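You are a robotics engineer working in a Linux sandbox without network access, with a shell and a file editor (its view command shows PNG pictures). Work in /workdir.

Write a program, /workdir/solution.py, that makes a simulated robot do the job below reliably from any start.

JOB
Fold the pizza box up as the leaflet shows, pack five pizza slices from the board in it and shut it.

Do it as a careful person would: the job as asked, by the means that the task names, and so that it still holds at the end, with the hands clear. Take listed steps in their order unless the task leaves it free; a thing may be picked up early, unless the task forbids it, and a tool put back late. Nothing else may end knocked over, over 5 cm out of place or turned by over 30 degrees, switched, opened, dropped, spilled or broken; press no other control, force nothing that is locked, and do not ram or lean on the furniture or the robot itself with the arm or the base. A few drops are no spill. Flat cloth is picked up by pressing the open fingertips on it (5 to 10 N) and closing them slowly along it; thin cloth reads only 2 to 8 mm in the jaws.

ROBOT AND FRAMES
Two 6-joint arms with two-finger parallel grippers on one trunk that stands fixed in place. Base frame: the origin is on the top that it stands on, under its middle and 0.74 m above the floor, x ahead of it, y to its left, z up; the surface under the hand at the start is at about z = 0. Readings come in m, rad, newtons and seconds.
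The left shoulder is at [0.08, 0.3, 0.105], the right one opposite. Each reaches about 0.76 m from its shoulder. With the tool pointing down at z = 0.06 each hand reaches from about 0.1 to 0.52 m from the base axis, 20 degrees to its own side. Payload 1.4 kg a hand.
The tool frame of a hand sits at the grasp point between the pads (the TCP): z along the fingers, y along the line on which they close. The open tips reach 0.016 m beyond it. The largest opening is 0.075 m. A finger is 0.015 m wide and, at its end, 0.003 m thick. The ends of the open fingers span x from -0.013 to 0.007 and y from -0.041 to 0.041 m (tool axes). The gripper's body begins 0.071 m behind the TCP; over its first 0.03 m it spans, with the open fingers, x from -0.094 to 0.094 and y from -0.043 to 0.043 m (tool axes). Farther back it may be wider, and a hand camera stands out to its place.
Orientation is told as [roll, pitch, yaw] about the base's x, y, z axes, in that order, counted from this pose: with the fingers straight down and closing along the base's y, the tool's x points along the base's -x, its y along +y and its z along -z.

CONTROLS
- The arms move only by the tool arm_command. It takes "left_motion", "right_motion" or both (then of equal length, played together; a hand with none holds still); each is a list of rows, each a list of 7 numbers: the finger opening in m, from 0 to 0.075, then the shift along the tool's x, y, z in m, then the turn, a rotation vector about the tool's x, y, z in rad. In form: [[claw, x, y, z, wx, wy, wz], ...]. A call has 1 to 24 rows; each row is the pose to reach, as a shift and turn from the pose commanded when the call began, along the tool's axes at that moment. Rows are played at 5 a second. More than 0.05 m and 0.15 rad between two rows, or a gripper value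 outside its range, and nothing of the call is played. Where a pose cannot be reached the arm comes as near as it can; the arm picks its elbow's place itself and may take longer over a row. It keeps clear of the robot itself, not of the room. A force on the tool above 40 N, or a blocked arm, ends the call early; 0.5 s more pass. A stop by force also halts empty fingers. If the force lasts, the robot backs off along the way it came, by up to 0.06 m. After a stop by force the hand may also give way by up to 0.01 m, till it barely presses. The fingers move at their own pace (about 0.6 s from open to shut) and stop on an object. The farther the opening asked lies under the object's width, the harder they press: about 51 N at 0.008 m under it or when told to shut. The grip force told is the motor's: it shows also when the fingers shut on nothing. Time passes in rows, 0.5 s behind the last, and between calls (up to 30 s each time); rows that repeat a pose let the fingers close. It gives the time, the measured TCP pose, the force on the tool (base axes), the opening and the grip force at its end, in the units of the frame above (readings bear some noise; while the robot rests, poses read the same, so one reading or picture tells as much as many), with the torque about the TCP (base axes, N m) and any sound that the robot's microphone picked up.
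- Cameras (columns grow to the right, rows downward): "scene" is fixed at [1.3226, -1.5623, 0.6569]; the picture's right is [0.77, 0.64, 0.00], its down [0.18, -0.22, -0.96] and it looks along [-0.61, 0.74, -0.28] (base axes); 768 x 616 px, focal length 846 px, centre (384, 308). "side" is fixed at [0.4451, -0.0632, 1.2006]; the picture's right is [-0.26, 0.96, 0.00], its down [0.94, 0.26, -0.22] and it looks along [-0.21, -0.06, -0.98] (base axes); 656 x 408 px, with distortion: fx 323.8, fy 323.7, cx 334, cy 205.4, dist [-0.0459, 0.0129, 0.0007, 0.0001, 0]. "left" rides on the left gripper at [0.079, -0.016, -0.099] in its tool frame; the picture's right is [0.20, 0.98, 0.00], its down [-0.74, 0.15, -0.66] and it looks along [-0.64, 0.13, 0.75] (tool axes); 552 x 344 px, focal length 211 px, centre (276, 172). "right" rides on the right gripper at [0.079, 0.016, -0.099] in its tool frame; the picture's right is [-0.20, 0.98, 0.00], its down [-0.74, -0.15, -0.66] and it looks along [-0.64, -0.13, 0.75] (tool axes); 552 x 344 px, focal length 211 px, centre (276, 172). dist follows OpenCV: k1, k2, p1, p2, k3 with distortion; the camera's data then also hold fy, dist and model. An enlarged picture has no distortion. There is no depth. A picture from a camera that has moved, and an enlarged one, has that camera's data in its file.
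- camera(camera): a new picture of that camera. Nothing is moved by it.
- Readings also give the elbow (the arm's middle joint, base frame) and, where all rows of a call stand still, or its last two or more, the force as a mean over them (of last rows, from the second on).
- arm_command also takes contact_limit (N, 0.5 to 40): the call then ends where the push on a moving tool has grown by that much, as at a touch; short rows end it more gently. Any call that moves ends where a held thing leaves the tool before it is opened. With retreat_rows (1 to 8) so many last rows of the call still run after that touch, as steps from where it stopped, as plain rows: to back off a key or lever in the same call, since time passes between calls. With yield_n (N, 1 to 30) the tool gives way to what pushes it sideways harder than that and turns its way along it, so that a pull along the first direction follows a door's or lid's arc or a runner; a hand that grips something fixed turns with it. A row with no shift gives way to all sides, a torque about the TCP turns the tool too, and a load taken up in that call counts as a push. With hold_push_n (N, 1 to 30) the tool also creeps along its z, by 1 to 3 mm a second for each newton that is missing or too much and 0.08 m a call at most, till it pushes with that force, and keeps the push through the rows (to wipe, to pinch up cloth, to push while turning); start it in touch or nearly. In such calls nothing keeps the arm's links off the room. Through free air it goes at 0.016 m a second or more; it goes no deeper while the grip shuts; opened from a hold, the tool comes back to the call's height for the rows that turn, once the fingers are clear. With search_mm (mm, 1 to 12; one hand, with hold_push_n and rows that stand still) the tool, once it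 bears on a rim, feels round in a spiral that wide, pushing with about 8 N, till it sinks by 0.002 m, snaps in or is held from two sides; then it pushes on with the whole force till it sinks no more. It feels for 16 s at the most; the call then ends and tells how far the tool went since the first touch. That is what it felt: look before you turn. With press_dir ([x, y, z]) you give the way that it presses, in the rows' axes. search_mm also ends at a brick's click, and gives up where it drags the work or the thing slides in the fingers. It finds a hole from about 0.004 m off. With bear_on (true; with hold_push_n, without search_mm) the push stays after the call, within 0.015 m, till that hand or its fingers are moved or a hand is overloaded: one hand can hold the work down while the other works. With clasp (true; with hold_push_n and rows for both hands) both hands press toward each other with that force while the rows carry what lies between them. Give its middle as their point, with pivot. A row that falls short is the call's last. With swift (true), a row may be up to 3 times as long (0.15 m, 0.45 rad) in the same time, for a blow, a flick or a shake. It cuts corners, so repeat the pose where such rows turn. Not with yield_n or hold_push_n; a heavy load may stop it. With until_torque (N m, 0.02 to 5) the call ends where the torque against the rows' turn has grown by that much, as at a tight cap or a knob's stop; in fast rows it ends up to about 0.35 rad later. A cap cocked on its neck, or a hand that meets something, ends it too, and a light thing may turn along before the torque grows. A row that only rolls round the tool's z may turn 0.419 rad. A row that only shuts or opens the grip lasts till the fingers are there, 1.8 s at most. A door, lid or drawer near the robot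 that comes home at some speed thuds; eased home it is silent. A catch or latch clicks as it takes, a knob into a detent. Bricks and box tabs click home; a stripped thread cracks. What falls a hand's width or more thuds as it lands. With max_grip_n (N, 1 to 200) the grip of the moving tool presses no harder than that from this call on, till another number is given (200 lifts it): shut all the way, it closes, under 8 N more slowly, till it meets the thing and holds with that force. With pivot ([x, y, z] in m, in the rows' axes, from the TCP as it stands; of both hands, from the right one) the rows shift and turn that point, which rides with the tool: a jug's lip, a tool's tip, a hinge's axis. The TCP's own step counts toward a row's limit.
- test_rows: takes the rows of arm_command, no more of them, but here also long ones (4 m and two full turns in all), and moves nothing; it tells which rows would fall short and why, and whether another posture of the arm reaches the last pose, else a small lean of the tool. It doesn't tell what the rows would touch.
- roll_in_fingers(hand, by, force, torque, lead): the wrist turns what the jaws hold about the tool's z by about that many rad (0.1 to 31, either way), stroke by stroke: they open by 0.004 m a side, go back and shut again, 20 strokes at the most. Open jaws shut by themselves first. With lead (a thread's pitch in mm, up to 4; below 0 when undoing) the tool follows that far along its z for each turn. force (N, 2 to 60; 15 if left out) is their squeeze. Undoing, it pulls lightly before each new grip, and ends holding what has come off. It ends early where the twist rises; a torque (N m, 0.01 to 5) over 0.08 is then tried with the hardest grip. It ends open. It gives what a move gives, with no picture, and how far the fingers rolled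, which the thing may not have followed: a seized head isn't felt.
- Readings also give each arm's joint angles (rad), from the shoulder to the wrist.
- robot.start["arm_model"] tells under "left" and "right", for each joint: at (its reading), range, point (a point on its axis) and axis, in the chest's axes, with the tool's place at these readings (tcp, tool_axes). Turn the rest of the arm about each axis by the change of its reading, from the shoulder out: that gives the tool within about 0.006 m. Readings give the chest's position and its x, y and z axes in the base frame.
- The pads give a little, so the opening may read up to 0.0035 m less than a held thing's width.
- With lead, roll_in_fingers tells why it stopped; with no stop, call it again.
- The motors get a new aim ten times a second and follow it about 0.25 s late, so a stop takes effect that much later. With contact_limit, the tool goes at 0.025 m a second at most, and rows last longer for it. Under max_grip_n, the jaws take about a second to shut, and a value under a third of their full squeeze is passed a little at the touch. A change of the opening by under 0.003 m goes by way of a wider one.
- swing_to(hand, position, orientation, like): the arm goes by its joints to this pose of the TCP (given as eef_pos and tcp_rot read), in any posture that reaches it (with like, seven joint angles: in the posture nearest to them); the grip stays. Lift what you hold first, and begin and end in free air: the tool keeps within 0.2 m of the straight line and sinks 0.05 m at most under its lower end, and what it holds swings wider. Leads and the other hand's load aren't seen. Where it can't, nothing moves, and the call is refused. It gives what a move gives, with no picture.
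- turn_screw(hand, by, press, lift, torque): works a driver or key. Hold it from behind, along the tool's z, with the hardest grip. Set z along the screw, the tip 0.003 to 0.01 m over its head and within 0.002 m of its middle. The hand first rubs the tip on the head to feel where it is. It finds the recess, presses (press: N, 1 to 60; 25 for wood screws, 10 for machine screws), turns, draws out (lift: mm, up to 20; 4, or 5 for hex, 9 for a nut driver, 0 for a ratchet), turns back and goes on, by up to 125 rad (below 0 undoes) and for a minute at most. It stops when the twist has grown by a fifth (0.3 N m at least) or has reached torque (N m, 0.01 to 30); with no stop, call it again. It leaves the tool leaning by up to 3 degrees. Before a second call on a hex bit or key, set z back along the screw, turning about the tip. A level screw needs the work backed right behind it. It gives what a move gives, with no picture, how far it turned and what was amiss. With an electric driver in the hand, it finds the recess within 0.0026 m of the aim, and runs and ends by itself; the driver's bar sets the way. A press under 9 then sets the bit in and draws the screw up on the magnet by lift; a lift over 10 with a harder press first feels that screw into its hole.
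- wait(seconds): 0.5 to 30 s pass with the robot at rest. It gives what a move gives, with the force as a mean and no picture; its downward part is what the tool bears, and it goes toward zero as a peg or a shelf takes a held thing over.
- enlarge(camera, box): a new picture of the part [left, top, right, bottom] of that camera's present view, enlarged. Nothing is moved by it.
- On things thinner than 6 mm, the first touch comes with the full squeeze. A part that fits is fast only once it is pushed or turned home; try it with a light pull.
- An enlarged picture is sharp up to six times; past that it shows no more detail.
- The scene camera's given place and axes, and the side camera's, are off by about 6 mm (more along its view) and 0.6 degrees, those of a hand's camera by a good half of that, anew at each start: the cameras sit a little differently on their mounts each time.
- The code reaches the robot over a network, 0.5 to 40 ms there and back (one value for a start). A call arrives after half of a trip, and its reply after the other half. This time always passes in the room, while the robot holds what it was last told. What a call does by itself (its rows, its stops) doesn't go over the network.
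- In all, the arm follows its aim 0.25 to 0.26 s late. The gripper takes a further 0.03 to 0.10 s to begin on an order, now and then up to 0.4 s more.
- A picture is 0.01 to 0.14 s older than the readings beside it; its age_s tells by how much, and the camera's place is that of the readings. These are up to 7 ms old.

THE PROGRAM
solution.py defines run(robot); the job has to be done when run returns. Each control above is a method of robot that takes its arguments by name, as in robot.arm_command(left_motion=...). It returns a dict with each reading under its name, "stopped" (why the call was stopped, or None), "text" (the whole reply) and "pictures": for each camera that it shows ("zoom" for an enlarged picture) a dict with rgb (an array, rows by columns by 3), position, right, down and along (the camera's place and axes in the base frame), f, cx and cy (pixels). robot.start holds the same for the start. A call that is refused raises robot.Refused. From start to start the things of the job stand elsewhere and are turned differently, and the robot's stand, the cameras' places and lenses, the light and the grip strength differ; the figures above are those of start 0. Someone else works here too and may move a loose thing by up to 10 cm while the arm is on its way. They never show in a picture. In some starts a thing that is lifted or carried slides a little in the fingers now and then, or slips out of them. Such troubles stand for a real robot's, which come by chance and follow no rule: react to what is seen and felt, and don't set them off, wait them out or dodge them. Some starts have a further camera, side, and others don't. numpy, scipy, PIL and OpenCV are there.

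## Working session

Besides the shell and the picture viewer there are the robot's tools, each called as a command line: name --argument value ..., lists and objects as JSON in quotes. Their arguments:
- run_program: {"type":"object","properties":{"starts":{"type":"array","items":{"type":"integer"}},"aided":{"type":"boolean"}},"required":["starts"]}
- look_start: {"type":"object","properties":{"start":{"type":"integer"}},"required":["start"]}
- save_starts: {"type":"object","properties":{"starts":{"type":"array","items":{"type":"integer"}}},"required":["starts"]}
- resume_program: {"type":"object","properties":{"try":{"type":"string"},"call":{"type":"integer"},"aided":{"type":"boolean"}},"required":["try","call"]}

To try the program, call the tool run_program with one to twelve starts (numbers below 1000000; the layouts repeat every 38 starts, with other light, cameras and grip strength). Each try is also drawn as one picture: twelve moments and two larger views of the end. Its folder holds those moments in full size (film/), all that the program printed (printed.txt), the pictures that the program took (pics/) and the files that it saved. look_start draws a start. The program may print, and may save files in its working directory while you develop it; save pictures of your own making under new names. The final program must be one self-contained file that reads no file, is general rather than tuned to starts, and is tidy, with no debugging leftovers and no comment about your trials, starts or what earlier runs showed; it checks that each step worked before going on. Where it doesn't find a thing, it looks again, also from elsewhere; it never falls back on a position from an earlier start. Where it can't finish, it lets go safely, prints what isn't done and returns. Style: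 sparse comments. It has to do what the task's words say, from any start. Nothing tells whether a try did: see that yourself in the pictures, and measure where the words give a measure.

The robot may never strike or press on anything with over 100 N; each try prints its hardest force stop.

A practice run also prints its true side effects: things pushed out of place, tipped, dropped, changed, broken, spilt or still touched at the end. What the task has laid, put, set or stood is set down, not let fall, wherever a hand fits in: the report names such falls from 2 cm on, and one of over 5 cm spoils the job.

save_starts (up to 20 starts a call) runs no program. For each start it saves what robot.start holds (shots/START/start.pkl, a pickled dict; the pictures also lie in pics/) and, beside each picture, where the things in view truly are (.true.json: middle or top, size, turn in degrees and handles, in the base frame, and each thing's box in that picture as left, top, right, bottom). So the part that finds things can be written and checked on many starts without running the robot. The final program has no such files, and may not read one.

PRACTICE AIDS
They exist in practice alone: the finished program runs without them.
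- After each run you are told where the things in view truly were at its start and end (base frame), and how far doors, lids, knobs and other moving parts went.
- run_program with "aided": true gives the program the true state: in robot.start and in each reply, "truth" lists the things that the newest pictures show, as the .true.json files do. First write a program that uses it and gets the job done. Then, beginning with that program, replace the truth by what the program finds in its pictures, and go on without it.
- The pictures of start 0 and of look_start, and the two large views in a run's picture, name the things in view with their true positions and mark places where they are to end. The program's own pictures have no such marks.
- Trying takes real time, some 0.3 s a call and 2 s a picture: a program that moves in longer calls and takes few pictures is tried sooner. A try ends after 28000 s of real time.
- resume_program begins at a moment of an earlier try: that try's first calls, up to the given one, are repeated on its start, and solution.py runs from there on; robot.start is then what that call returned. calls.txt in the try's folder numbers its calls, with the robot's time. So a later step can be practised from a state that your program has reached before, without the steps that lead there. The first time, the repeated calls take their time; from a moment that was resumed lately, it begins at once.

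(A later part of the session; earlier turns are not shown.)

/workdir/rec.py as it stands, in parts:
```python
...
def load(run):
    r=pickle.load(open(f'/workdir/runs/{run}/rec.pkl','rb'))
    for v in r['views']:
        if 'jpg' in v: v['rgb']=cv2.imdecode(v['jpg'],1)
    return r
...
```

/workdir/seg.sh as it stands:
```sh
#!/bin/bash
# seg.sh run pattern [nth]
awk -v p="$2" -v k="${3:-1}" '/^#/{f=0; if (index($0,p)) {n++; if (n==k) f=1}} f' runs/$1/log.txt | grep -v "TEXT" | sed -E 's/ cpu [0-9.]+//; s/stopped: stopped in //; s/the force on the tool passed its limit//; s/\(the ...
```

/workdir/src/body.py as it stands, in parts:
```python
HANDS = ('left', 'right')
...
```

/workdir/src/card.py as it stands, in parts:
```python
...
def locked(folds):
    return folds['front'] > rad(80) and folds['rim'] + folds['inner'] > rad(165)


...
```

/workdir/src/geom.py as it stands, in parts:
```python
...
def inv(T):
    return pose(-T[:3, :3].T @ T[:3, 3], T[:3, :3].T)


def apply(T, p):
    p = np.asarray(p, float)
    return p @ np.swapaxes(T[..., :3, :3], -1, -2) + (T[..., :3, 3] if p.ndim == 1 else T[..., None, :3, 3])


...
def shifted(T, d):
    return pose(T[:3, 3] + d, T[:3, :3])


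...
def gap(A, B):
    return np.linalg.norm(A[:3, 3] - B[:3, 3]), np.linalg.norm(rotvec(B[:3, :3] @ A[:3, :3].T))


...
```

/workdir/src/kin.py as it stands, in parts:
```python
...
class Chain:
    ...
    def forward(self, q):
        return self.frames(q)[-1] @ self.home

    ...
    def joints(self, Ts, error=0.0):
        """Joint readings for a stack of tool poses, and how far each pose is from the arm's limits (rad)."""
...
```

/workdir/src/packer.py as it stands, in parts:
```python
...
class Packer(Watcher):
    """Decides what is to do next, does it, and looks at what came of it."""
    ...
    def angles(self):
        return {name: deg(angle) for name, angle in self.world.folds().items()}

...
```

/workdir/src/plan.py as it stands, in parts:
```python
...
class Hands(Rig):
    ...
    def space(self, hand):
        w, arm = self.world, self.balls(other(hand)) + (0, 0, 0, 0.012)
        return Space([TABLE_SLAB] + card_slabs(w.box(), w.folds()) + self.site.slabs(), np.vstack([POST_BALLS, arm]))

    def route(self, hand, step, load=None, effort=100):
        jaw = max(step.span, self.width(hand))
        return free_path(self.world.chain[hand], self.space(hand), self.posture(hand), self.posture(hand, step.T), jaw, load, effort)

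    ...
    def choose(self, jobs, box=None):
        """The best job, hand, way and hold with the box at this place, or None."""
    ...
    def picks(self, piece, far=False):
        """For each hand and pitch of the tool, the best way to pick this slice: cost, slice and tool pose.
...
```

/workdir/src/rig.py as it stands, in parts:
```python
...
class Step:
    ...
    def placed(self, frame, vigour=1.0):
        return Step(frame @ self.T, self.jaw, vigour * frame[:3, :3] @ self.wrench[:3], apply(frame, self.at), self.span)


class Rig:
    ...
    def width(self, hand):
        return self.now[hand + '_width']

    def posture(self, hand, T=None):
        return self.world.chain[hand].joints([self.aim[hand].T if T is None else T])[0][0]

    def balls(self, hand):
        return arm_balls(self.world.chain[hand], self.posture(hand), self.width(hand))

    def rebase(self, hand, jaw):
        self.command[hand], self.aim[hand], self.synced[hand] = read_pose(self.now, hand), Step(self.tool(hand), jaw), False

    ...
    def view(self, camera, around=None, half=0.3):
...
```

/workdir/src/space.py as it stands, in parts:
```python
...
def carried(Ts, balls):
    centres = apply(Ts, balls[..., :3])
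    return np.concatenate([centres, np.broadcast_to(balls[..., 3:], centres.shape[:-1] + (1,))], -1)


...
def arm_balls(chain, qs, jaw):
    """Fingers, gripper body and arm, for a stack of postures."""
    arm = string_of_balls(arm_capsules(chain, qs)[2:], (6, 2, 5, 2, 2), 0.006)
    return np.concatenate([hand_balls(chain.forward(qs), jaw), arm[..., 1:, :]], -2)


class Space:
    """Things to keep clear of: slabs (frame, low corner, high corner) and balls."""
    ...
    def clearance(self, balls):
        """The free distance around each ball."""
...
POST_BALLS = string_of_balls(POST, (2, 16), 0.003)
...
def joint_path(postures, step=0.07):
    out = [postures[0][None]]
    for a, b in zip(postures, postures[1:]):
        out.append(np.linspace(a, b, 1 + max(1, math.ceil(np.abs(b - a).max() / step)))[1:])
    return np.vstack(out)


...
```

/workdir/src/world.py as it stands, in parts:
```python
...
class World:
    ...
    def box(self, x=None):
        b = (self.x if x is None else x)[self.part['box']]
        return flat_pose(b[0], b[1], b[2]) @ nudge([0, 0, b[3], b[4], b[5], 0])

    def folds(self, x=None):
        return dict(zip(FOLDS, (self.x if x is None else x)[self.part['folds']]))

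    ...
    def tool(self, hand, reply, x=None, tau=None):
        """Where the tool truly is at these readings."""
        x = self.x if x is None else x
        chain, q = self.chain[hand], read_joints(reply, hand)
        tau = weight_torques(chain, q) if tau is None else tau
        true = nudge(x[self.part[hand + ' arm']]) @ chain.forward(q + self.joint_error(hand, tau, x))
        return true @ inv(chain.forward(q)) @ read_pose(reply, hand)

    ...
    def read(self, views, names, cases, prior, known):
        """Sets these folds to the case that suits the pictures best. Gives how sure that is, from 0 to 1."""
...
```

```bash
cd /workdir && echo "--- 9"; ./seg.sh 047_start9 "('lock'" 2 | grep -v study | head -40;  ./seg.sh 047_start9 "# ('lock'" 1 | grep -v study | head -40; echo "--- 10"; awk '/^# \(.pack[234]/{f=1} /^# \(.drag/{if(f)exit} f' runs/047_start10/log.txt | grep -v TEXT | cut -c1-200; echo "--- 8"; tail -32 runs/047_start8/log.txt | cut -c1-150
```

```text
--- 9
# ('drag', 'box') for ('lock', 'front') call 295 t=546
  hold r tip=0,-124,29 w=2 e=0,0,0 F=2,-0,0 g=56 box=290,-334,2 -263 t0 side-=90
   look 438,-192,-155 err 6,2,-0 -> inner=3 rim=27 side+=79 
# ('lock', 'front') right cost 0.0 call 303 t=593
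  hold l tip=-44,-84,2 w=0 e=0,0,0 F=-2,2,16 g=43 box=432,-194,2 -155 t0 side-=84
   check 1 moved 2,-1,-0 err 9,1,-1
  r tip=211,-0,39 w=56 e=-0,1,0 F=1,0,1 g=0 
  r tip=77,1,79 w=56 e=2,-4,-0 F=-4,-2,-2 g=0 box=433,-195,2 -155 t0 ear+=97 ear-=94 front=90 inner=5 rim=42
  r tip=66,2,61 w=56 e=1,-2,-0 F=-2,-0,8 g=0 ear+=102 ear-=102 inner=16 rim=58 side+=83
  r tip=65,2,49 w=56 e=0,-1,0 F=-1,-3,12 g=0 inner=39 rim=55
  r tip=59,1,24 w=40 e=-0,-1,0 F=-2,-2,7 g=2 box=434,-195,2 -155 t0 ear+=94 ear-=94 inner=74 rim=59 side+=86 side-=86
  r tip=66,2,15 w=25 e=0,-1,0 F=-5,-2,4 g=5 box=435,-195,2 -155 t0 ear+=92 ear-=92 inner=100
   row 9 (right hand): the held thing left the tool; the commanded pose is now the measured one
SNAG the card does not yield
   look 454,-202,-155 err 7,3,0 -> front=51 inner=62 rim=43 side-=78 
--- 10
# ('pack2', 'slice') left cost 0.7 call 467 t=947 cpu 180
SNAG no free path
   study lesc 
   look 210,-116,-125 err -12,2,-1 ->  
   pizza 3 calls 4 board 563,273 err -3,0 [12, 12, 12]
# ('pack2', 'slice') left cost 0.7 call 483 t=977 cpu 186
   check 1 moved 1,-4,-0 err -12,-2,-1
  l tip=-6,21,43 w=34 e=1,0,1 F=1,0,2 g=5 
  l tip=-4,-2,23 w=34 e=1,0,-0 F=2,-4,-1 g=5 
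  l tip=-1,3,81 w=48 e=-1,-0,-0 F=0,-0,0 g=0 
   in box ['-7,-1,91', '0,-49,89', '-4,-93,93'] ['-4,-89,13,91', '-0,-46,13,90', '-8,1,13,89']
# ('pack3', 'slice') left cost 0.7 call 495 t=1003 cpu 188
SNAG no free path
   study lesc 
   look 209,-116,-125 err -13,2,-1 ->  
   pizza 2 calls 4 board 539,273 err -27,0 [12, 12]
# ('pack3', 'slice') left cost 0.7 call 511 t=1034 cpu 193
SNAG no free path
   study lesc 
   look 209,-116,-125 err -13,2,-1 -> wing+=92 
   pizza 2 calls 4 board 563,273 err -3,0 [12, 12]
   pizza 2 calls 3 board 563,273 err -3,0 [12, 12]
# ('pack3', 'slice') left cost 0.7 call 537 t=1079 cpu 201
   check 1 moved 2,-3,-0 err -11,-1,-1
  l tip=-2,61,39 w=31 e=1,1,0 F=2,-3,-0 g=6 
  l tip=-4,38,21 w=31 e=0,0,-0 F=3,-4,1 g=6 
  l tip=-1,42,80 w=49 e=-1,-0,-0 F=0,2,-1 g=0 
   in box ['-6,41,90', '-5,-9,90', '0,-50,89', '-4,-94,93'] ['-4,-91,13,90', '-0,-48,13,90', '-7,-7,13,90', '-7,40,13,89']
   pizza 1 calls 3 board 559,273 err -7,0 [12]
# ('pack4', 'slice') left cost 1.0 call 562 t=1134 cpu 205
SNAG the slice is not where it was
   study lesc 
   look 209,-116,-125 err -13,2,-1 ->  
   pizza 1 calls 4 board 559,277 err -7,4 [12]
# ('pack4', 'slice') left cost 1.0 call 571 t=1150 cpu 208
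   check 1 moved -1,-4,-0 err -13,-2,-1
  l tip=-4,87,35 w=35 e=1,1,-0 F=4,-4,0 g=5 
  l tip=-4,81,20 w=35 e=1,1,-0 F=4,-4,-2 g=5 
  l tip=-1,86,84 w=47 e=-1,-1,-0 F=-2,5,-2 g=0 
   in box ['-5,-92,90', '1,-49,90', '-7,80,90', '-6,-9,91'] ['-4,-91,13,90', '-1,-49,13,90', '-7,-7,13,90', '-5,35,13,90', '-7,82,13,89']
--- 8
  hold r tip=3,-128,30 w=2 e=-0,0,-0 F=-3,-1,0 g=50 box=312,-243,2 -167 t0 side-=90
   study risc 
   look 351,-311,104 err -1,0,0 ->  
# ('pry', 'inner') right cost 0.0 call 206 t=405 cpu 73
   check 1 moved 1,2,0 err -1,2,1
  r tip=149,36,0 w=75 e=0,0,0 F=-0,-1,7 g=0 box=352,-311,2 -256 t0 side-=82
  r tip=152,38,-2 w=74 e=1,1,-0 F=2,-8,27 g=0 
  r tip=148,38,-3 w=68 e=1,1,-0 F=0,4,24 g=12 box=351,-308,2 -256 t0 
  r tip=124,35,18 w=48 e=-3,-1,1 F=1,2,12 g=0 box=351,-320,2 -257 t0 rim=17
  r tip=161,32,60 w=75 e=2,-0,1 F=0,0,-1 g=0 
   study risc front:-0/1.00
   look 349,-320,103 err -2,0,-0 -> rim=16 
# ('raise', 'front') left cost 0.0 call 216 t=422 cpu 75
  hold r tip=0,72,1 w=0 e=-0,-0,-0 F=3,0,18 g=39 
   check 1 moved 0,3,0 err -2,3,-0
  l tip=206,71,-2 w=0 e=0,0,0 F=-1,5,11 g=42 
  l tip=120,70,73 w=0 e=-3,-1,-0 F=-2,8,1 g=41 box=350,-322,2 -257 t0 front=32 inner=12 rim=47
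  l tip=65,70,91 w=0 e=-4,-1,-1 F=-3,8,-1 g=42 ear+=86 ear-=86 front=75 inner=7 rim=37
  l tip=178,68,90 w=0 e=-0,-0,1 F=-1,-1,-1 g=41 ear+=84 ear-=84 front=37 inner=2 rim=23
   study lesc front:38/0.85
   study lescle front:38/1.00
   look 348,-320,103 err -2,2,-0 -> front=38 rim=26 
# ('drag', 'box') for ('lock', 'front') call 231 t=449 cpu 82
SNAG no place for the box
# ('drag', 'box') for ('lock', 'front') call 231 t=449 cpu 91
SNAG no place for the box
# ('drag', 'box') for ('lock', 'front') call 231 t=449 cpu 103
SNAG no place for the box
# ('drag', 'box') for ('lock', 'front') call 231 t=449 cpu 115
SNAG no place for the box
STUCK the step "lock front" did not succeed
real 948 sim 481 cpu 125
```

```bash
cd /workdir && cat src/rig.py src/space.py
```

```text
STIFFNESS = vec(200, 220, 220, 13.2, 11, 10)
OPEN = 0.075


class Snag(Exception):
    """A move that did not go as planned."""


class Overload(Snag):
    """A move that was stopped by force."""


def other(hand):
    return HANDS[1 - HANDS.index(hand)]


def tip_pose(point, R, side=0.0):
    """The tool pose that puts the fingertips' middle (or the spot `side` along the tool's y) at the point."""
    return pose(point - R @ vec(0, side, TIP), R)


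class Step:
    """One aim of a hand: true tool pose, opening asked, a force to exert at a point, and the opening expected."""

    def __init__(self, T, jaw, force=(0, 0, 0), at=None, span=None):
        self.T, self.jaw, self.span = T, jaw, jaw if span is None else span
        self.at = apply(T, (0, 0, TIP)) if at is None else at
        self.wrench = np.r_[force, np.cross(self.at - T[:3, 3], force)]

    def placed(self, frame, vigour=1.0):
        return Step(frame @ self.T, self.jaw, vigour * frame[:3, :3] @ self.wrench[:3], apply(frame, self.at), self.span)


class Rig:
    """Moves the hands in true coordinates, allowing for the arms' errors and softness."""

    def __init__(self, robot):
        self.robot, self.now = robot, robot.start
        self.lenses = {name: View(name, picture, None) for name, picture in robot.start['pictures'].items()}
        self.fixed = [name for name in self.lenses if name not in HANDS]
        self.world = World(robot.start)
        self.command, self.aim, self.synced = {}, {}, {}
        self.carrying, self.clicks = None, 0
        for hand in HANDS:
            self.rebase(hand, min(OPEN, self.now[hand + '_width']))

    def call(self, name, **args):
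        reply = getattr(self.robot, name)(**args)
        if 'left_eef_pos' in reply:
            self.clicks += sum(line.count('click') for line in reply['text'].splitlines() if line.startswith('heard'))
            self.now = dict(reply, clicks=self.clicks)
        return reply

    def tool(self, hand):
        return self.world.tool(hand, self.now)

    def width(self, hand):
        return self.now[hand + '_width']

    def posture(self, hand, T=None):
        return self.world.chain[hand].joints([self.aim[hand].T if T is None else T])[0][0]

    def balls(self, hand):
        return arm_balls(self.world.chain[hand], self.posture(hand), self.width(hand))

    def rebase(self, hand, jaw):
        self.command[hand], self.aim[hand], self.synced[hand] = read_pose(self.now, hand), Step(self.tool(hand), jaw), False

    def motor_poses(self, hand, steps):
        chain = self.world.chain[hand]
        out = []
        for step, q in zip(steps, self.world.motor_joints(hand, [s.T for s in steps])):
            if step.wrench.any():
                q = q + chain.jacobian(q).T @ step.wrench / STIFFNESS
            out.append(chain.forward(np.clip(q, chain.range[:, 0] + 0.03, chain.range[:, 1] - 0.03)))
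        return out

    def between(self, hand, steps, pace, twist):
        """Fills in rows between the steps, so that none is longer than pace (m) and twist (rad)."""
        out, a = [], self.aim[hand]
        for b in steps:
            jaw = a.jaw if abs(b.jaw - a.jaw) < 0.0032 and b.jaw > 0 else b.jaw
            d, angle = gap(a.T, b.T)
            n = max(1, math.ceil(max(d / pace, angle / twist, np.abs(b.wrench - a.wrench)[:3].max() / 5) - 0.01))
            for s in np.arange(1, n + 1) / n:
                out.append(Step(blend(a.T, b.T, s), jaw))
                out[-1].wrench = a.wrench + s * (b.wrench - a.wrench)
            a = out[-1]
        return out

    def move(self, hand, *steps, pace=0.03, twist=0.145, rest=0, **options):
        rows = self.between(hand, steps, pace, twist)
        rows += rows[-1:] * rest
        todo = list(zip(self.motor_poses(hand, rows), rows))
        while todo:
            part, last = [], self.command[hand]
            while todo and len(part) < 24:
                T, row = todo[0]
                d, angle = gap(last, T)
                n = math.ceil(max(d / 0.049, angle / 0.149))
                last = blend(last, T, 1 / n) if n > 1 else todo.pop(0)[0]
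                part.append((last, row))
            shifts = [inv(self.command[hand]) @ T for T, _ in part]
            motion = [[float(np.clip(row.jaw, 0, OPEN)), *D[:3, 3].tolist(), *rotvec(D[:3, :3]).tolist()]
                      for D, (_, row) in zip(shifts, part)]
            reply = self.call('arm_command', **{hand + '_motion': motion}, **options)
            self.command[hand], self.aim[hand] = part[-1]
            slip = re.search(r'row (\d+).*held thing left', reply['stopped'] or '')
            if slip and self.carrying != hand:
                todo = part[int(slip[1]):] + todo
                self.command = {h: read_pose(self.now, h) for h in HANDS}
            elif reply['stopped'] or any('out of reach' in key for key in reply):
                for h in HANDS if reply['stopped'] else [hand]:
                    self.rebase(h, self.aim[h].jaw)
                raise (Overload if 'force' in (reply['stopped'] or '') else Snag)(reply['stopped'] or 'out of reach')

    def swing(self, hand, T):
        M = self.motor_poses(hand, [Step(T, 0)])[0]
        like = np.insert(self.posture(hand, M), 2, 0).tolist()
        orientation = Rotation.from_matrix(M[:3, :3] @ DOWN).as_euler('xyz').tolist()
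        try:
            reply = self.call('swing_to', hand=hand, position=M[:3, 3].tolist(), orientation=orientation, like=like)
        except self.robot.Refused:
            return
        if reply['stopped']:
            self.rebase(hand, self.aim[hand].jaw)
            raise Snag(reply['stopped'])
        self.command[hand], self.aim[hand], self.synced[hand] = M, Step(T, self.aim[hand].jaw), True

    def feel(self, hand, step, spot, height, stay=0):
        """Touches down with this spot of the tool on something of known height. Gives the error that remains."""
        self.move(hand, Step(shifted(step.T, 0.006 * Z), step.jaw), rest=1)
        free = self.now[hand + '_force'][2]
        for dz in np.arange(0, -0.022, -0.003):
            self.move(hand, Step(shifted(step.T, dz * Z), step.jaw, -7 * Z), pace=0.004, rest=1)
            push = self.now[hand + '_force'][2] - free
            if push > 3.5:
                break
        else:
            raise Snag('nothing under the finger')
        height -= 0.00015 * push
        self.world.felt(hand, self.now, spot, height, 0.0007)
        here = self.tool(hand)
        self.aim[hand] = Step(here, step.jaw, -7 * Z)
        for force in (11, 15, 19, 22, 25):
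            if self.now[hand + '_force'][2] - free < stay:
                self.move(hand, Step(here, step.jaw, -force * Z), rest=1)
        return apply(here, spot)[2] - height

    def view(self, camera, around=None, half=0.3):
        if around is None:
            return View(camera, self.call('camera', camera=camera)['pictures'][camera], self.now)
        whole = self.lenses[camera]
        centre, depth = whole.project(self.world.eye(whole), np.asarray(around, float))
        size = np.minimum(whole.size, whole.size / whole.size[0] * 2 * half * whole.f / depth)
        corner = np.clip(centre - size / 2, 0, whole.size - size)
        box = [int(a) for a in (*corner, *(corner + size))]
        return View(camera, self.call('enlarge', camera=camera, box=box)['pictures']['zoom'], self.now)


# The gripper as balls (x, y, z, radius in tool axes): one closed finger, and the body.
FINGER_BALLS = np.array([(x, y, z, r) for xs, y, z, r in [
    ((1,), 1.5, 12, 4), ((2, -12), 3, 2, 5), ((2, -11, -24), 4, -10, 5.5), ((0, -18, -37), 7, -24, 8), ((-3, -28, -55), 10, -38, 11),
    ((-5, -42, -80), 12, -50, 12)] for x in xs]) / 1000
BODY_BALLS = np.array([(x, y, -65, 12) for x in (-83, -57, -31, -4) for y in (-36, -12, 12, 36)]
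                      + [(-53, 0, z, 44) for z in (-110, -150, -190)] + [(x, 0, -110, 27) for x in (10, 42, 74)]) / 1000
FINGERS = 2 * len(FINGER_BALLS)
HAND_BALLS = np.vstack([FINGER_BALLS, FINGER_BALLS * (1, -1, 1, 1), BODY_BALLS])
SPREAD = np.outer(np.sign(HAND_BALLS[:, 1]) * (np.arange(len(HAND_BALLS)) < FINGERS), (0, 0.5, 0, 0))


def carried(Ts, balls):
    centres = apply(Ts, balls[..., :3])
    return np.concatenate([centres, np.broadcast_to(balls[..., 3:], centres.shape[:-1] + (1,))], -1)


def string_of_balls(capsules, counts, extra=0.0):
    return np.concatenate([np.concatenate([a + (b - a) * s, np.full(a.shape[:-1] + (1,), r + extra)], -1)[..., None, :]
                           for (a, b, r), n in zip(capsules, counts) for s in np.linspace(0, 1, n)], -2)


def hand_balls(Ts, jaw):
    return carried(Ts, HAND_BALLS + np.asarray(jaw)[..., None, None] * SPREAD)


def arm_balls(chain, qs, jaw):
    """Fingers, gripper body and arm, for a stack of postures."""
    arm = string_of_balls(arm_capsules(chain, qs)[2:], (6, 2, 5, 2, 2), 0.006)
    return np.concatenate([hand_balls(chain.forward(qs), jaw), arm[..., 1:, :]], -2)


class Space:
    """Things to keep clear of: slabs (frame, low corner, high corner) and balls."""

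    def __init__(self, slabs=(), balls=None):
        self.slabs = list(slabs)
        balls = np.zeros((0, 4)) if balls is None else balls.reshape(-1, 4)
        self.trees = [(r, spatial.cKDTree(balls[balls[:, 3] == r, :3])) for r in np.unique(balls[:, 3])]

    def clearance(self, balls):
        """The free distance around each ball."""
        centre = balls[..., :3]
        free = np.ones(centre.shape[:-1])
        for T, low, high in self.slabs:
            p = (centre - T[:3, 3]) @ T[:3, :3]
            free = np.minimum(free, np.linalg.norm(np.maximum(np.maximum(low - p, p - high), 0), axis=-1))
        for r, tree in self.trees:
            free = np.minimum(free, tree.query(centre, distance_upper_bound=r + 0.12)[0] - r)
        return free - balls[..., 3]


TABLE_SLAB = (np.eye(4), vec(-2, -2, -1), vec(2, 2, 0))
POST_BALLS = string_of_balls(POST, (2, 16), 0.003)


def card_slabs(box, folds, without=()):
    return [(box @ T, vec(*PANELS[name]['outline'].min(0), 0), vec(*PANELS[name]['outline'].max(0), THICK))
            for name, T in panel_frames(folds).items() if name not in without]


def lying(folds):
    return [name for name, T in panel_frames(folds).items() if apply(T, np.insert(PANELS[name]['outline'], 2, 0, 1))[:, 2].max() < 0.008]


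def joint_path(postures, step=0.07):
    out = [postures[0][None]]
    for a, b in zip(postures, postures[1:]):
        out.append(np.linspace(a, b, 1 + max(1, math.ceil(np.abs(b - a).max() / step)))[1:])
    return np.vstack(out)


def free_path(chain, space, qa, qb, jaw, load, effort):
    """Postures that lead from qa to qb through free air, or None."""
    low, high = chain.range[:, 0] + 0.1, chain.range[:, 1] - 0.1

    def free(qs):
        balls = arm_balls(chain, qs, jaw)
        return space.clearance(balls if load is None else np.concatenate([balls, carried(chain.forward(qs), load)], -2))

    def room(qs):
        return chain.joints(chain.forward(qs))[1].min()

    def raised(q, by):
        up = chain.joints([shifted(chain.forward(q), by * Z)])[0][0]
        return np.clip(np.r_[up[:5], q[5]], low, high)

    def routes():
        rng = np.random.default_rng(1)
        yield []
        for top in (0.08, 0.11, 0.15, 0.2, 0.26):
            yield [raised(q, max(0.0, top - chain.forward(q)[2, 3])) for q in (qa, qb)]
        for k in range(effort):
            middle = np.clip((qa + qb) / 2 + rng.normal(size=6) * (0.2 + k / 100), low, high)
            yield [raised(qa, rng.uniform(0, 0.12)), raised(middle, rng.uniform(0, 0.2)), raised(qb, rng.uniform(0, 0.12))]

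    ends, least = free(np.array([qa, qb])) - 0.003, min(0.07, room(np.array([qa, qb])) - 0.02)
    for margin in (0.015, 0.006):
        for route in routes():
            qs = joint_path([qa, *route, qb])
            gone = np.r_[0, np.cumsum(np.abs(np.diff(qs, axis=0)).max(1))][:, None]
            need = np.minimum(margin, np.minimum(ends[0] + margin * gone, ends[1] + margin * (gone[-1] - gone)))
            if room(qs) >= least and (free(qs) >= need).all():
                return [qa, *route, qb]
```

```bash
cd /workdir && python3 - <<'E'
import pickle
R=pickle.load(open('runs/047_start10/rec.pkl','rb'))
for r in R['record']:
    p=r['reply']
    if 945<p['time']<1125 and r['name']!='camera' and r['name']!='enlarge':
        a=r['args']
        h='L' if 'left_motion' in a else 'R' if 'right_motion' in a else r['name']
        print(f"{p['time']:.0f}",h,len(a.get('left_motion',a.get('right_motion',[]))),a.get('max_grip_n'),f"w={p['left_width']*1e3:.1f} g={p['left_gripper_force']}",[round(x*1e3) for x in p['left_eef_pos']],p['left_force'],p.get('stopped'))
for r in R['record'][::-1]:
    t=r['reply'].get('truth')
    if t:
        s=[x for x in t if x['name']=='pizza slice']
        if s: print(s[0]); break
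E
grep -h "TEXT" runs/047_start10/log.txt | cut -c1-200 | sort | uniq -c | sort -rn | head -20
```

```text
947 L 7 None w=48.6 g=0.0 [186, -101, 103] [0.0, -0.9, -1.8] None
954 L 24 200 w=66.5 g=0.1 [480, 51, 166] [0.4, -1.3, 0.6] None
957 L 13 200 w=66.5 g=0.0 [566, 182, 81] [6.4, -2.0, 1.0] None
959 L 6 None w=66.5 g=0.1 [572, 182, 34] [2.6, -2.2, 1.4] None
962 L 4 6.5 w=35.2 g=4.7 [576, 182, 36] [-2.5, 1.2, 0.0] None
963 L 4 None w=35.2 g=4.8 [579, 181, 87] [-5.0, 0.7, -1.1] None
965 R 2 200 w=35.2 g=4.2 [576, 182, 86] [-4.4, 1.1, -1.6] None
968 L 6 None w=35.5 g=5.3 [568, 185, 35] [2.7, -1.3, 4.1] None
970 L 6 None w=66.2 g=0.1 [579, 182, 72] [-4.4, 1.1, -1.8] None
972 L 5 200 w=74.8 g=0.1 [574, 169, 128] [-0.5, 0.9, -0.4] None
974 swing_to 0 None w=74.8 g=0.0 [572, 170, 129] [0.0, -0.1, -0.9] None
977 L 9 200 w=74.8 g=0.1 [463, 284, 181] [3.9, 0.4, 2.8] None
981 L 9 200 w=65.9 g=0.1 [570, 185, 91] [-6.0, 1.8, -2.3] None
983 L 6 None w=65.9 g=0.0 [566, 186, 37] [6.2, -1.7, 1.1] None
986 L 4 6.5 w=34.4 g=5.7 [569, 186, 39] [2.8, -0.3, 1.6] None
988 L 4 None w=34.4 g=5.6 [573, 185, 92] [-5.1, 1.5, -1.8] None
994 L 24 None w=34.4 g=5.2 [400, 55, 190] [-2.7, 2.4, -3.1] None
997 L 13 None w=34.4 g=5.9 [243, -124, 101] [2.9, -3.7, 0.0] None
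998 L 3 None w=34.4 g=5.4 [243, -128, 64] [0.8, 0.0, 1.8] None
1001 L 10 None w=34.4 g=5.2 [224, -117, 43] [2.4, -4.4, -1.1] None
1003 L 7 None w=47.7 g=0.0 [226, -121, 102] [0.1, -0.1, 0.0] None
1009 L 24 200 w=65.6 g=0.0 [528, 108, 223] [-5.1, -0.3, -2.6] None
1013 L 19 200 w=65.6 g=0.0 [595, 337, 86] [6.6, -0.4, 1.2] None
1016 L 6 None w=65.6 g=0.0 [596, 340, 36] [6.3, 0.8, 1.5] None
1019 L 4 6.5 w=37.4 g=6.1 [599, 342, 39] [6.3, -0.9, 2.2] None
1021 L 4 None w=31.2 g=7.2 [600, 340, 89] [-6.2, 0.3, -2.1] None
1022 R 2 200 w=31.2 g=7.1 [600, 340, 89] [-5.0, 0.7, -1.3] None
1025 L 6 None w=31.3 g=7.9 [590, 341, 45] [-3.8, 0.0, 6.8] None
1027 L 6 None w=65.6 g=0.0 [601, 341, 74] [-5.9, -0.2, -1.3] None
1030 L 5 200 w=74.6 g=0.2 [584, 329, 127] [-3.2, 0.4, -0.4] None
1032 swing_to 0 None w=74.6 g=0.1 [588, 327, 127] [1.7, 0.6, -0.2] None
1034 L 9 200 w=74.6 g=0.0 [471, 281, 181] [3.3, 0.6, 2.6] None
1038 L 8 200 w=65.7 g=0.2 [563, 333, 89] [-4.9, 0.5, -1.6] None
1040 L 6 None w=65.7 g=0.0 [583, 341, 41] [0.3, 0.2, -0.4] None
1044 L 4 6.5 w=33.3 g=4.5 [584, 342, 40] [3.7, -1.1, 5.9] None
1045 L 4 None w=33.2 g=4.1 [588, 342, 92] [-4.8, -0.8, -0.5] None
1047 R 2 200 w=33.2 g=4.1 [586, 342, 91] [-6.0, -0.7, -1.7] None
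1049 L 6 None w=33.3 g=4.7 [579, 341, 40] [3.6, -1.1, 5.4] None
1051 L 6 None w=66.4 g=0.0 [588, 342, 76] [-5.4, -0.6, -1.1] None
1054 L 5 200 w=75.0 g=0.0 [574, 328, 130] [-4.7, 0.8, -1.6] None
1056 swing_to 0 None w=75.0 g=0.0 [578, 329, 133] [-1.6, 0.6, 0.2] None
1058 L 8 200 w=75.0 g=0.0 [447, 282, 181] [2.8, 1.0, 2.2] None
1063 L 13 200 w=66.2 g=0.0 [575, 339, 74] [-5.1, -0.5, -1.1] None
1065 L 5 None w=66.2 g=0.1 [576, 343, 38] [2.8, -0.2, 0.5] None
1069 L 4 6.5 w=30.6 g=7.7 [578, 344, 39] [-5.1, -0.4, -0.8] None
1070 L 3 None w=30.6 g=7.9 [581, 345, 76] [-5.6, 0.9, -2.0] None
1073 L 10 None w=30.6 g=7.6 [483, 272, 71] [3.1, -1.7, 0.1] None
1074 L 5 None w=30.6 g=8.1 [483, 271, 42] [-0.7, -0.3, 0.7] None
1076 L 6 None w=65.4 g=0.0 [488, 270, 72] [1.0, -0.2, -1.5] None
1079 L 9 200 w=74.7 g=0.1 [475, 280, 181] [-0.1, -0.4, -2.1] None
1083 L 9 200 w=65.4 g=0.1 [480, 273, 89] [-3.8, 0.6, -0.7] None
1085 L 6 None w=65.4 g=0.0 [480, 273, 40] [-1.0, -0.4, 1.1] None
1088 L 4 6.5 w=31.3 g=6.0 [482, 274, 40] [-0.9, 0.5, -1.2] None
1090 L 4 None w=31.3 g=6.0 [484, 273, 86] [1.3, -0.1, -1.7] None
1095 L 24 None w=31.3 g=6.1 [372, 42, 222] [-0.7, 1.0, -2.0] None
1099 L 16 None w=31.3 g=5.9 [273, -148, 102] [1.5, -3.0, 0.2] None
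1100 L 3 None w=31.3 g=6.0 [275, -153, 60] [1.8, -3.0, -0.1] None
1103 L 10 None w=31.3 g=6.1 [257, -139, 42] [2.9, -4.1, 1.4] None
1105 L 7 None w=48.6 g=0.0 [258, -142, 101] [0.1, 1.5, -1.1] None
1112 L 24 200 w=66.3 g=0.1 [534, 40, 240] [-5.3, 0.4, -2.1] None
1117 L 24 200 w=66.3 g=0.1 [659, 299, 74] [2.2, -1.0, 1.1] None
1118 L 1 200 w=66.3 g=0.2 [658, 299, 73] [2.3, -0.8, 0.9] None
1120 L 5 None w=66.3 g=0.1 [661, 301, 36] [4.6, -1.1, 0.4] None
1123 L 4 6.5 w=35.5 g=4.3 [661, 301, 40] [2.4, -1.0, 1.1] None
1124 L 3 None w=35.5 g=4.2 [664, 301, 77] [-6.9, 0.9, -1.8] None
{'name': 'pizza slice', 'centre': [0.12, -0.063, 0.013], 'size': [0.042, 0.105, 0.02], 'yaw': 126.0, 'tilt': 0, 'foot_top_z': [0.003, 0.023]}
      1    TEXT stops so far: 1, the hardest at 40 N
      1    TEXT stopped in row 2 (left hand): the force on the tool passed its limit at 40 N (the readings are from after the stop); the commanded pose is now the measured one
      1    TEXT stopped in row 19 (left hand): the held thing left the tool; the commanded pose is now the measured one
      1    TEXT heard: click, click
```

```bash
cd /workdir && python3 - <<'E'
import pickle,glob
for f in sorted(glob.glob('runs/047*/rec.pkl')+glob.glob('runs/046_start[23]/rec.pkl')+glob.glob('runs/045*/rec.pkl')):
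    R=pickle.load(open(f,'rb'))
    out=[];cur=None
    for r in R['record']:
        p=r['reply'];a=r['args']
        if a.get('max_grip_n') and 4<a['max_grip_n']<7.5:
            h='left' if 'left_motion' in a else 'right'; cur=[h,[],[]]
        if cur:
            h=cur[0]
            if p[h+'_width']>0.045 or p[h+'_width']<0.02:
                if cur[1]: out.append(f"{h[0]}{min(cur[1])*1e3:.0f}/{min(cur[2]):.1f}-{max(cur[2]):.1f}"+('DROP' if p[h+'_width']<0.02 else ''))
                else: out.append(f'miss{p[h+"_width"]*1e3:.0f}')
                cur=None
            else:
                cur[1].append(p[h+'_width']);cur[2].append(p[h+'_gripper_force'])
    if out: print(f[5:-8],' '.join(out))
E
grep -n "pack0" -A6 runs/047_start14/log.txt | grep -v study | cut -c1-170 | head -24;  grep -n "pack0" -A3 runs/047_start5/log.txt | cut -c1-170 | head
```

```text
045_start39 l33/7.5-8.2 l35/4.6-5.7 l33/5.9-6.6 r34/6.0-7.1 l33/4.5-7.7
045_start41 l34/6.5-7.3 l25/0.1-4.6DROP l33/6.2-7.2 l35/5.1-5.7 l34/4.9-6.1 l35/5.0-5.7
045_start43 l33/6.6-7.1 l34/6.6-7.5 l34/6.1-7.6 l33/6.6-7.4 l35/4.3-5.3
045_start49 l35/4.9-5.7 l34/7.1-7.6 l33/5.2-6.3 l34/5.5-6.1 l35/4.3-4.9
045_start52 l34/5.8-6.3 l34/5.3-6.1 l34/5.8-5.9 l35/4.6-5.7 l35/4.8-5.9
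045_start77 l35/5.5-6.0 l33/6.1-6.7 l35/4.7-5.3 r34/3.8-7.0 l35/5.5-5.7
045_start90 l34/5.4-6.1 l34/5.1-5.6 l33/6.0-9.5 l34/7.2-7.9 miss1 l33/6.8-7.5
046_start2 r35/4.4-4.9 r35/4.7-5.6 l35/5.0-5.7 l33/6.0-6.6 l35/5.0-5.5
046_start3 l32/7.7-9.9 l34/7.1-7.6 l32/6.4-12.0 l34/4.2-4.9 l34/6.9-7.5 l33/6.7-7.3 l35/4.9-5.9 l33/6.4-7.1
047_start0 r35/4.7-5.8 r34/6.3-7.3 r35/4.9-6.1 r34/6.8-7.7 l35/4.7-5.4
047_start10 l34/5.6-6.4 l35/3.9-5.0 l35/4.2-5.3 l34/5.2-5.9 l31/6.1-7.9 l33/4.1-4.7 l31/7.6-8.1 l31/5.9-6.1 l36/4.0-4.3 l35/5.2-6.3
047_start12 r35/4.8-5.5 r35/5.0-5.9 r35/4.8-5.1 r35/4.9-5.3 l34/4.9-5.5
047_start14 l27/0.1-5.1DROP l35/4.1-5.0 l34/5.1-5.7 l33/6.9-9.2 l35/5.0-6.2 l35/5.0-5.6
047_start17 r33/6.3-6.9 r34/5.2-6.6 r34/4.9-5.7 l35/5.0-5.7 l34/5.6-6.0
047_start19 r35/4.8-5.3 r36/3.8-4.3 l34/5.8-6.3 l35/4.2-5.2 l35/4.5-5.1
047_start2 r35/5.4-5.8 r35/4.6-5.1 l35/4.9-5.5 l34/6.4-7.0 l34/7.1-7.5
047_start3 l34/5.1-6.4 l34/5.3-5.9 l35/4.6-5.8 l34/6.9-7.7 l34/4.6-5.7 l34/4.8-5.9 l35/4.5-5.4
047_start44 l35/4.9-5.5 l33/6.8-7.2 l34/5.0-5.6 l34/5.9-6.4 l34/4.8-5.7
047_start5 miss0 l35/4.6-5.4 l34/5.0-6.3 l34/4.7-6.4 l34/6.9-7.6 l34/5.1-6.1 l33/6.6-7.4 l34/5.2-5.7
402:# ('pack0', 'slice') left cost 1.1 call 597 t=1064 cpu 191
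403-   stopped: stopped in row 18 (left hand): the held thing left the tool; the commanded pose is now the measured one
404-   TEXT stopped in row 18 (left hand): the held thing left the tool; the commanded pose is now the measured one
405-SNAG stopped in row 18 (left hand): the held thing left the tool; the commanded pose is now the measured one
407-   look 226,-88,101 err -11,1,0 ->  
408-   pizza 5 calls 5 board 202,539 err -10,7 [12, 12, 12, 12, 2]
409:# ('pack0', 'slice') left cost 1.1 call 619 t=1102 cpu 196
410-   check 1 moved 3,-1,-0 err -9,-1,0
411-  l tip=-0,-75,42 w=35 e=0,0,-0 F=0,-0,0 g=5 lid=-1
412-  l tip=-2,-84,14 w=35 e=-0,0,1 F=-3,4,-0 g=4 
413-  l tip=-7,-87,83 w=48 e=-1,-0,1 F=-1,1,-1 g=0 
414-   in box ['5,-83,92'] ['5,-84,13,91']
415-# ('pack1', 'slice') left cost 0.4 call 630 t=1126 cpu 197
323:# ('pack0', 'slice') left cost 0.7 call 469 t=882 cpu 173
324-SNAG no slice in the fingers
325-   study lesc 
326-   look 193,15,-178 err -1,0,1 ->  
--
329:# ('pack0', 'slice') left cost 1.1 call 492 t=920 cpu 179
330-   check 1 moved 2,-2,-0 err 0,-2,1
331-  l tip=-1,-80,40 w=34 e=0,1,-0 F=0,-0,1 g=5 
332-  l tip=-1,-86,12 w=34 e=-0,1,0 F=1,-2,-0 g=6 
```

```bash
cd /workdir && ls *.py *.sh | tr '\n' ' '; cat build.sh fk.sh; cat src/site.py | head -60; sed -n 1,60p fake.py
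```

```text
base.py brief.py build.sh e_1.py e_2.py e_3.py ed.py fake.py fk.sh fs.sh last.sh mont.py pick.py plot.py rec.py seg.sh solution.py t_a.py t_arms.py t_body.py t_calls.py t_d.py t_e.py t_e1.py t_err.py t_fit0.py t_fit1.py t_fs.py t_fs2.py t_fs3.py t_g0.py t_g1.py t_grip.py t_h.py t_k.py t_kin.py t_l.py t_l2.py t_l3.py t_l4.py t_lid.py t_lk.py t_lock.py t_map.py t_map2.py t_meet.py t_o.py t_p.py t_p2.py t_p3.py t_p4.py t_p5.py t_p6.py t_path.py t_pinch.py t_plate.py t_pry.py t_r2.py t_rect.py t_s0.py t_s1.py t_s2.py t_sh.py t_state.py t_stop.py t_tab.py t_tab2.py t_tab3.py t_top.py t_x.py vis.py #!/bin/bash
cd /workdir; : > solution.py; for f in geom kin card body world space rig ops site plan jobs sight packer "$@"; do cat src/$f.py >> solution.py; done; python3 -m py_compile solution.py
#!/bin/bash
for n in "$@"; do OMP_NUM_THREADS=1 timeout 900 python3 fake.py $n > f$n.txt 2>&1; done


BOARD = vec(0.1175, 0.15, 0.012)
FEET = [(flat_pose(0.06, y, 0), vec(0.042, 0.102, 0.05)) for y in (0.3, -0.3)] + [(np.eye(4), vec(0.055, 0.055, 0.07))]
SLICE = vec(0.021, 0.0525, 0.02)


def outside(frame, half, xy):
    """The distance of points from a rectangle on the table; below zero inside it."""
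    d = np.abs((xy[..., :2] - frame[:2, 3]) @ frame[:2, :2]) - half[:2]
    return np.linalg.norm(np.maximum(d, 0), axis=-1) + np.minimum(d.max(-1), 0)


class Site:
    """The table and what stands on it besides the box."""

    def __init__(self, table, half, board, slices):
        self.table, self.half, self.board, self.slices = table, half, board, slices

    def slabs(self):
        return [(self.board, BOARD * (-1, -1, 0), BOARD)] + [(T, SLICE * (-1, -1, 0), SLICE) for T in self.slices] + [
            (foot, half * (-1, -1, 0), half) for foot, half in FEET[:2]]

    def support(self, xy):
        return -outside(self.table, self.half, xy)

    def room(self, xy, height):
        """The room to spare around points of the card that are at this height: to the board, the stand and the feet."""
        free = np.ones((len(xy), 3))
        free[:, 1] = xy[:, 0] - 0.09 + np.maximum(0, 0.42 - np.abs(xy[:, 1]))
        if height < 0.016:
            free[:, 0] = outside(self.board, BOARD, xy) - 0.015
        elif height < 0.04 and self.slices:
            free[:, 0] = np.min([outside(T, SLICE, xy) for T in self.slices], 0) - 0.012
        if height > 0.0045:
            free[:, 2] = np.min([outside(foot, half, xy) for foot, half in FEET], 0) - 0.02
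        return free
"""Kinematic stand-in for the robot, to test the planning."""
import pickle, sys, json, glob, time
for f in 'geom kin card body world space rig ops site plan jobs sight packer'.split():
    exec(compile(open(f'/workdir/src/{f}.py').read(), f'src/{f}.py', 'exec'))
np.set_printoptions(suppress=True, precision=1, linewidth=200)
def things(n):
    T = {}; sl = {}
    for f in glob.glob(f'/workdir/shots/{n}/pics/*.true.json'):
        for t in json.load(open(f))['things']:
            T[t['name']] = t
            if t['name'] == 'pizza slice': sl[tuple(t['centre'])] = t
    return T, list(sl.values())
class Fake:
    class Refused(Exception): pass
    def __init__(self, n):
        self.start = pickle.load(open(f'/workdir/shots/{n}/start.pkl', 'rb'))
        self.chain = {h: Chain(self.start, h) for h in HANDS}
        self.T = {h: read_pose(self.start, h) for h in HANDS}
        self.w = {h: 0.075 for h in HANDS}
        self.t = 0
    def reply(self):
        r = dict(stopped=None, text='heard: click, click', time=self.t)
        for h in HANDS:
            r[h + '_eef_pos'] = self.T[h][:3, 3]; r[h + '_tcp_rot'] = Rotation.from_matrix(self.T[h][:3, :3] @ DOWN).as_euler('xyz')
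            r[h + '_joint angles'] = np.insert(self.chain[h].joints([self.T[h]])[0][0], 2, 0)
            r[h + '_width'] = self.w[h]; r[h + '_force'] = np.zeros(3); r[h + '_gripper_force'] = 0
        return r
    def arm_command(self, **a):
        for h in HANDS:
            if h + '_motion' in a:
                row = a[h + '_motion'][-1]
                self.T[h] = self.T[h] @ pose(row[1:4], turn(row[4:], 1.0)); self.w[h] = max(row[0], 0.042 if a.get('max_grip_n') == 6.5 else 0.003)
                self.t += 0.5 + 0.2 * len(a[h + '_motion'])
        return self.reply()
    def swing_to(self, hand, position, orientation, like):
        self.T[hand] = pose(position, Rotation.from_euler('xyz', orientation).as_matrix() @ DOWN)
        return self.reply()
class Sim(Packer):
    def feel(self, hand, step, spot, height, stay=0):
        self.move(hand, step); return 0.0
    def check_box(self, hand): return self.world.box()
    def check_slice(self, hand, piece): return piece
    def check_packed(self, hand): self.packed += 1
    def find_pizza(self):
        if not self.site.slices: raise Stuck('no pizza')
    def look(self, hand, likely, doubtful):
        if len(likely) > 1:
            for name, a in (likely[0] if self.failed else likely[2]).items():
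                if self.job.name[0] == 'crack' and name == self.job.name[1] and not self.failed: a = likely[1][name]
                self.world.assume(self.world.index(name), a, 0)
    def bring_nearer(self, piece):
        t = time.process_time(); self.save('a')
        try: spot = super().bring_nearer(piece)
        except Snag as e:
            print('SNAG', e); raise
        self.site.slices.append(spot); print('nearer', (piece[:2, 3] * 1e3).round(), (spot[:2, 3] * 1e3).round(), f'cpu {time.process_time() - t:.1f}')
    def save(self, tag):
        pickle.dump((self.world.x, self.site.slices, self.robot.T, self.robot.w, self.holding, self.packed), open(f'/workdir/fail{self.n}{tag}.pkl', 'wb'))
    def perform(self, *a):
        try: super().perform(*a)
```

```bash
cd /workdir && cat > state.py <<'E'
"""Rebuilds the packer's state at a recorded view."""
import pickle, sys, time
for f in 'geom kin card body world space rig ops site plan jobs sight packer'.split():
    exec(compile(open(f'/workdir/src/{f}.py').read(), f'src/{f}.py', 'exec'))
np.set_printoptions(suppress=True, precision=1, linewidth=200)
class Bot:
    class Refused(Exception): pass
def state(run, call, R=None):
    R = R or pickle.load(open(f'/workdir/runs/{run}/rec.pkl', 'rb'))
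    v = [v for v in R['views'] if v['call'] <= call][-1]
    b = Bot(); b.start = R['start']
    p = Packer(b)
    p.world.x, p.world.P = v['x'].copy(), v['P'].copy()
    vars(p.site).update(v['site']); p.packed = v['packed']
    p.now = v['reply']
    for h in HANDS: p.rebase(h, p.width(h))
    p.latched = locked(p.world.folds()); p.R, p.v = R, v
    return p
E
cat > t_s10.py <<'E'
exec(open('state.py').read())
p=state('047_start10',497+3)
print(p.v['call'],p.v['job'],p.angles())
R=p.R
r=[r for r in R['record'] if 1021.5<r['reply']['time']<1023][0]
p.now=r['reply']
for h in HANDS: p.rebase(h,p.width(h))
jobs=p.jobs()
c=p.choose(jobs[:1]); job,hand,way=c[:3]
_,piece,T=job.picks[hand,way.pitch]
print(hand,way.pitch,gap(shifted(T,0.05*Z),p.tool(hand)))
centres = apply(inv(T) @ piece, [(x, y, 0.01) for x in (-0.011, 0.011) for y in np.linspace(-0.043, 0.043, 5)])
load=np.insert(centres,3,0.012,1)
p.site.slices=[s for s in p.site.slices if s is not piece]
st=way.steps[0].placed(p.world.box())
ch=p.world.chain[hand]; qa,qb=p.posture(hand),p.posture(hand,st.T)
print(np.degrees(qa),np.degrees(qb),np.degrees(ch.range).T)
sp=p.space(hand)
print(p.route(hand,st,load) is not None)
for k in range(len(sp.slabs)):
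    pass
qs=joint_path([qa,qb])
print('room',ch.joints(ch.forward(qs))[1].round(2)*100)
b=np.concatenate([arm_balls(ch,qs,0.04),carried(ch.forward(qs),load)],-2)
print((sp.clearance(b).min(1)*1e3), sp.clearance(b).argmin(1), b.shape)
print((Space(balls=POST_BALLS).clearance(b).min(1)*1e3))
print((Space(balls=p.balls('right')).clearance(b).min(1)*1e3))
print(p.tool('right')[:3,3]*1e3)
E
python3 t_s10.py
```

```text
498 ('pack3', 'slice') {'front': 89.78237111174765, 'rim': 82.14824627083664, 'inner': 96.25786403942688, 'back': 17.29885712991067, 'lid': -0.25089393874064536, 'flap': 87.08750041438745, 'side+': 88.64340478327574, 'ear+': 90.00000000000018, 'heel+': 86.13201515711793, 'wing+': 92.69200169936562, 'side-': 88.98301767118446, 'ear-': 89.9999999999999, 'heel-': 86.63058615997342, 'wing-': 91.76608439569637}
left -28 (np.float64(0.002776799648288385), np.float64(0.007399051840937862))
[ -1.1  53.5  36.4  70.4 110.4  45.1] [ 60.9  46.5  46.2  74.2  65.1 -61. ] [[-148.  -88.    2.  -88.    2. -118.]
 [ 173.  118.  175.   88.  178.  118.]]
False
room [15. 15. 16. 16. 17. 18. 18. 19. 20. 20. 21. 21. 22. 23. 23. 24. 25. 25. 26. 26. 26. 26. 25. 25. 25. 25. 24. 24.]
[ 42.7  35.5  29.1  24.9  22.8  27.6  40.9  40.2  39.6  39.3  39.   40.3  32.6  15.2  -1.9  -8.2 -12.   -6.2  -9.2  -8.9  -5.3  -0.1   7.5  12.3  13.1  18.4  21.8  31.3] [52 68 68 68 68 73 73 68 68 68 68 73 72 72 72 72 77 76 70 70 75 75 75 73 73 73 77 68] (28, 78, 4)
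[916. 916. 916. 916. 916. 916. 916. 916. 916. 916. 916. 916. 916. 916. 916. 916. 916. 916. 916. 916. 916. 916. 916. 916. 916. 916. 916. 916.]
[916. 916. 916. 916. 916. 916. 916. 916. 916. 916. 916. 916. 916. 916. 916. 916. 916. 916. 916. 916. 916. 916. 916. 916. 916. 916. 916. 916.]
[ 275.3 -479.2  135.1]
```

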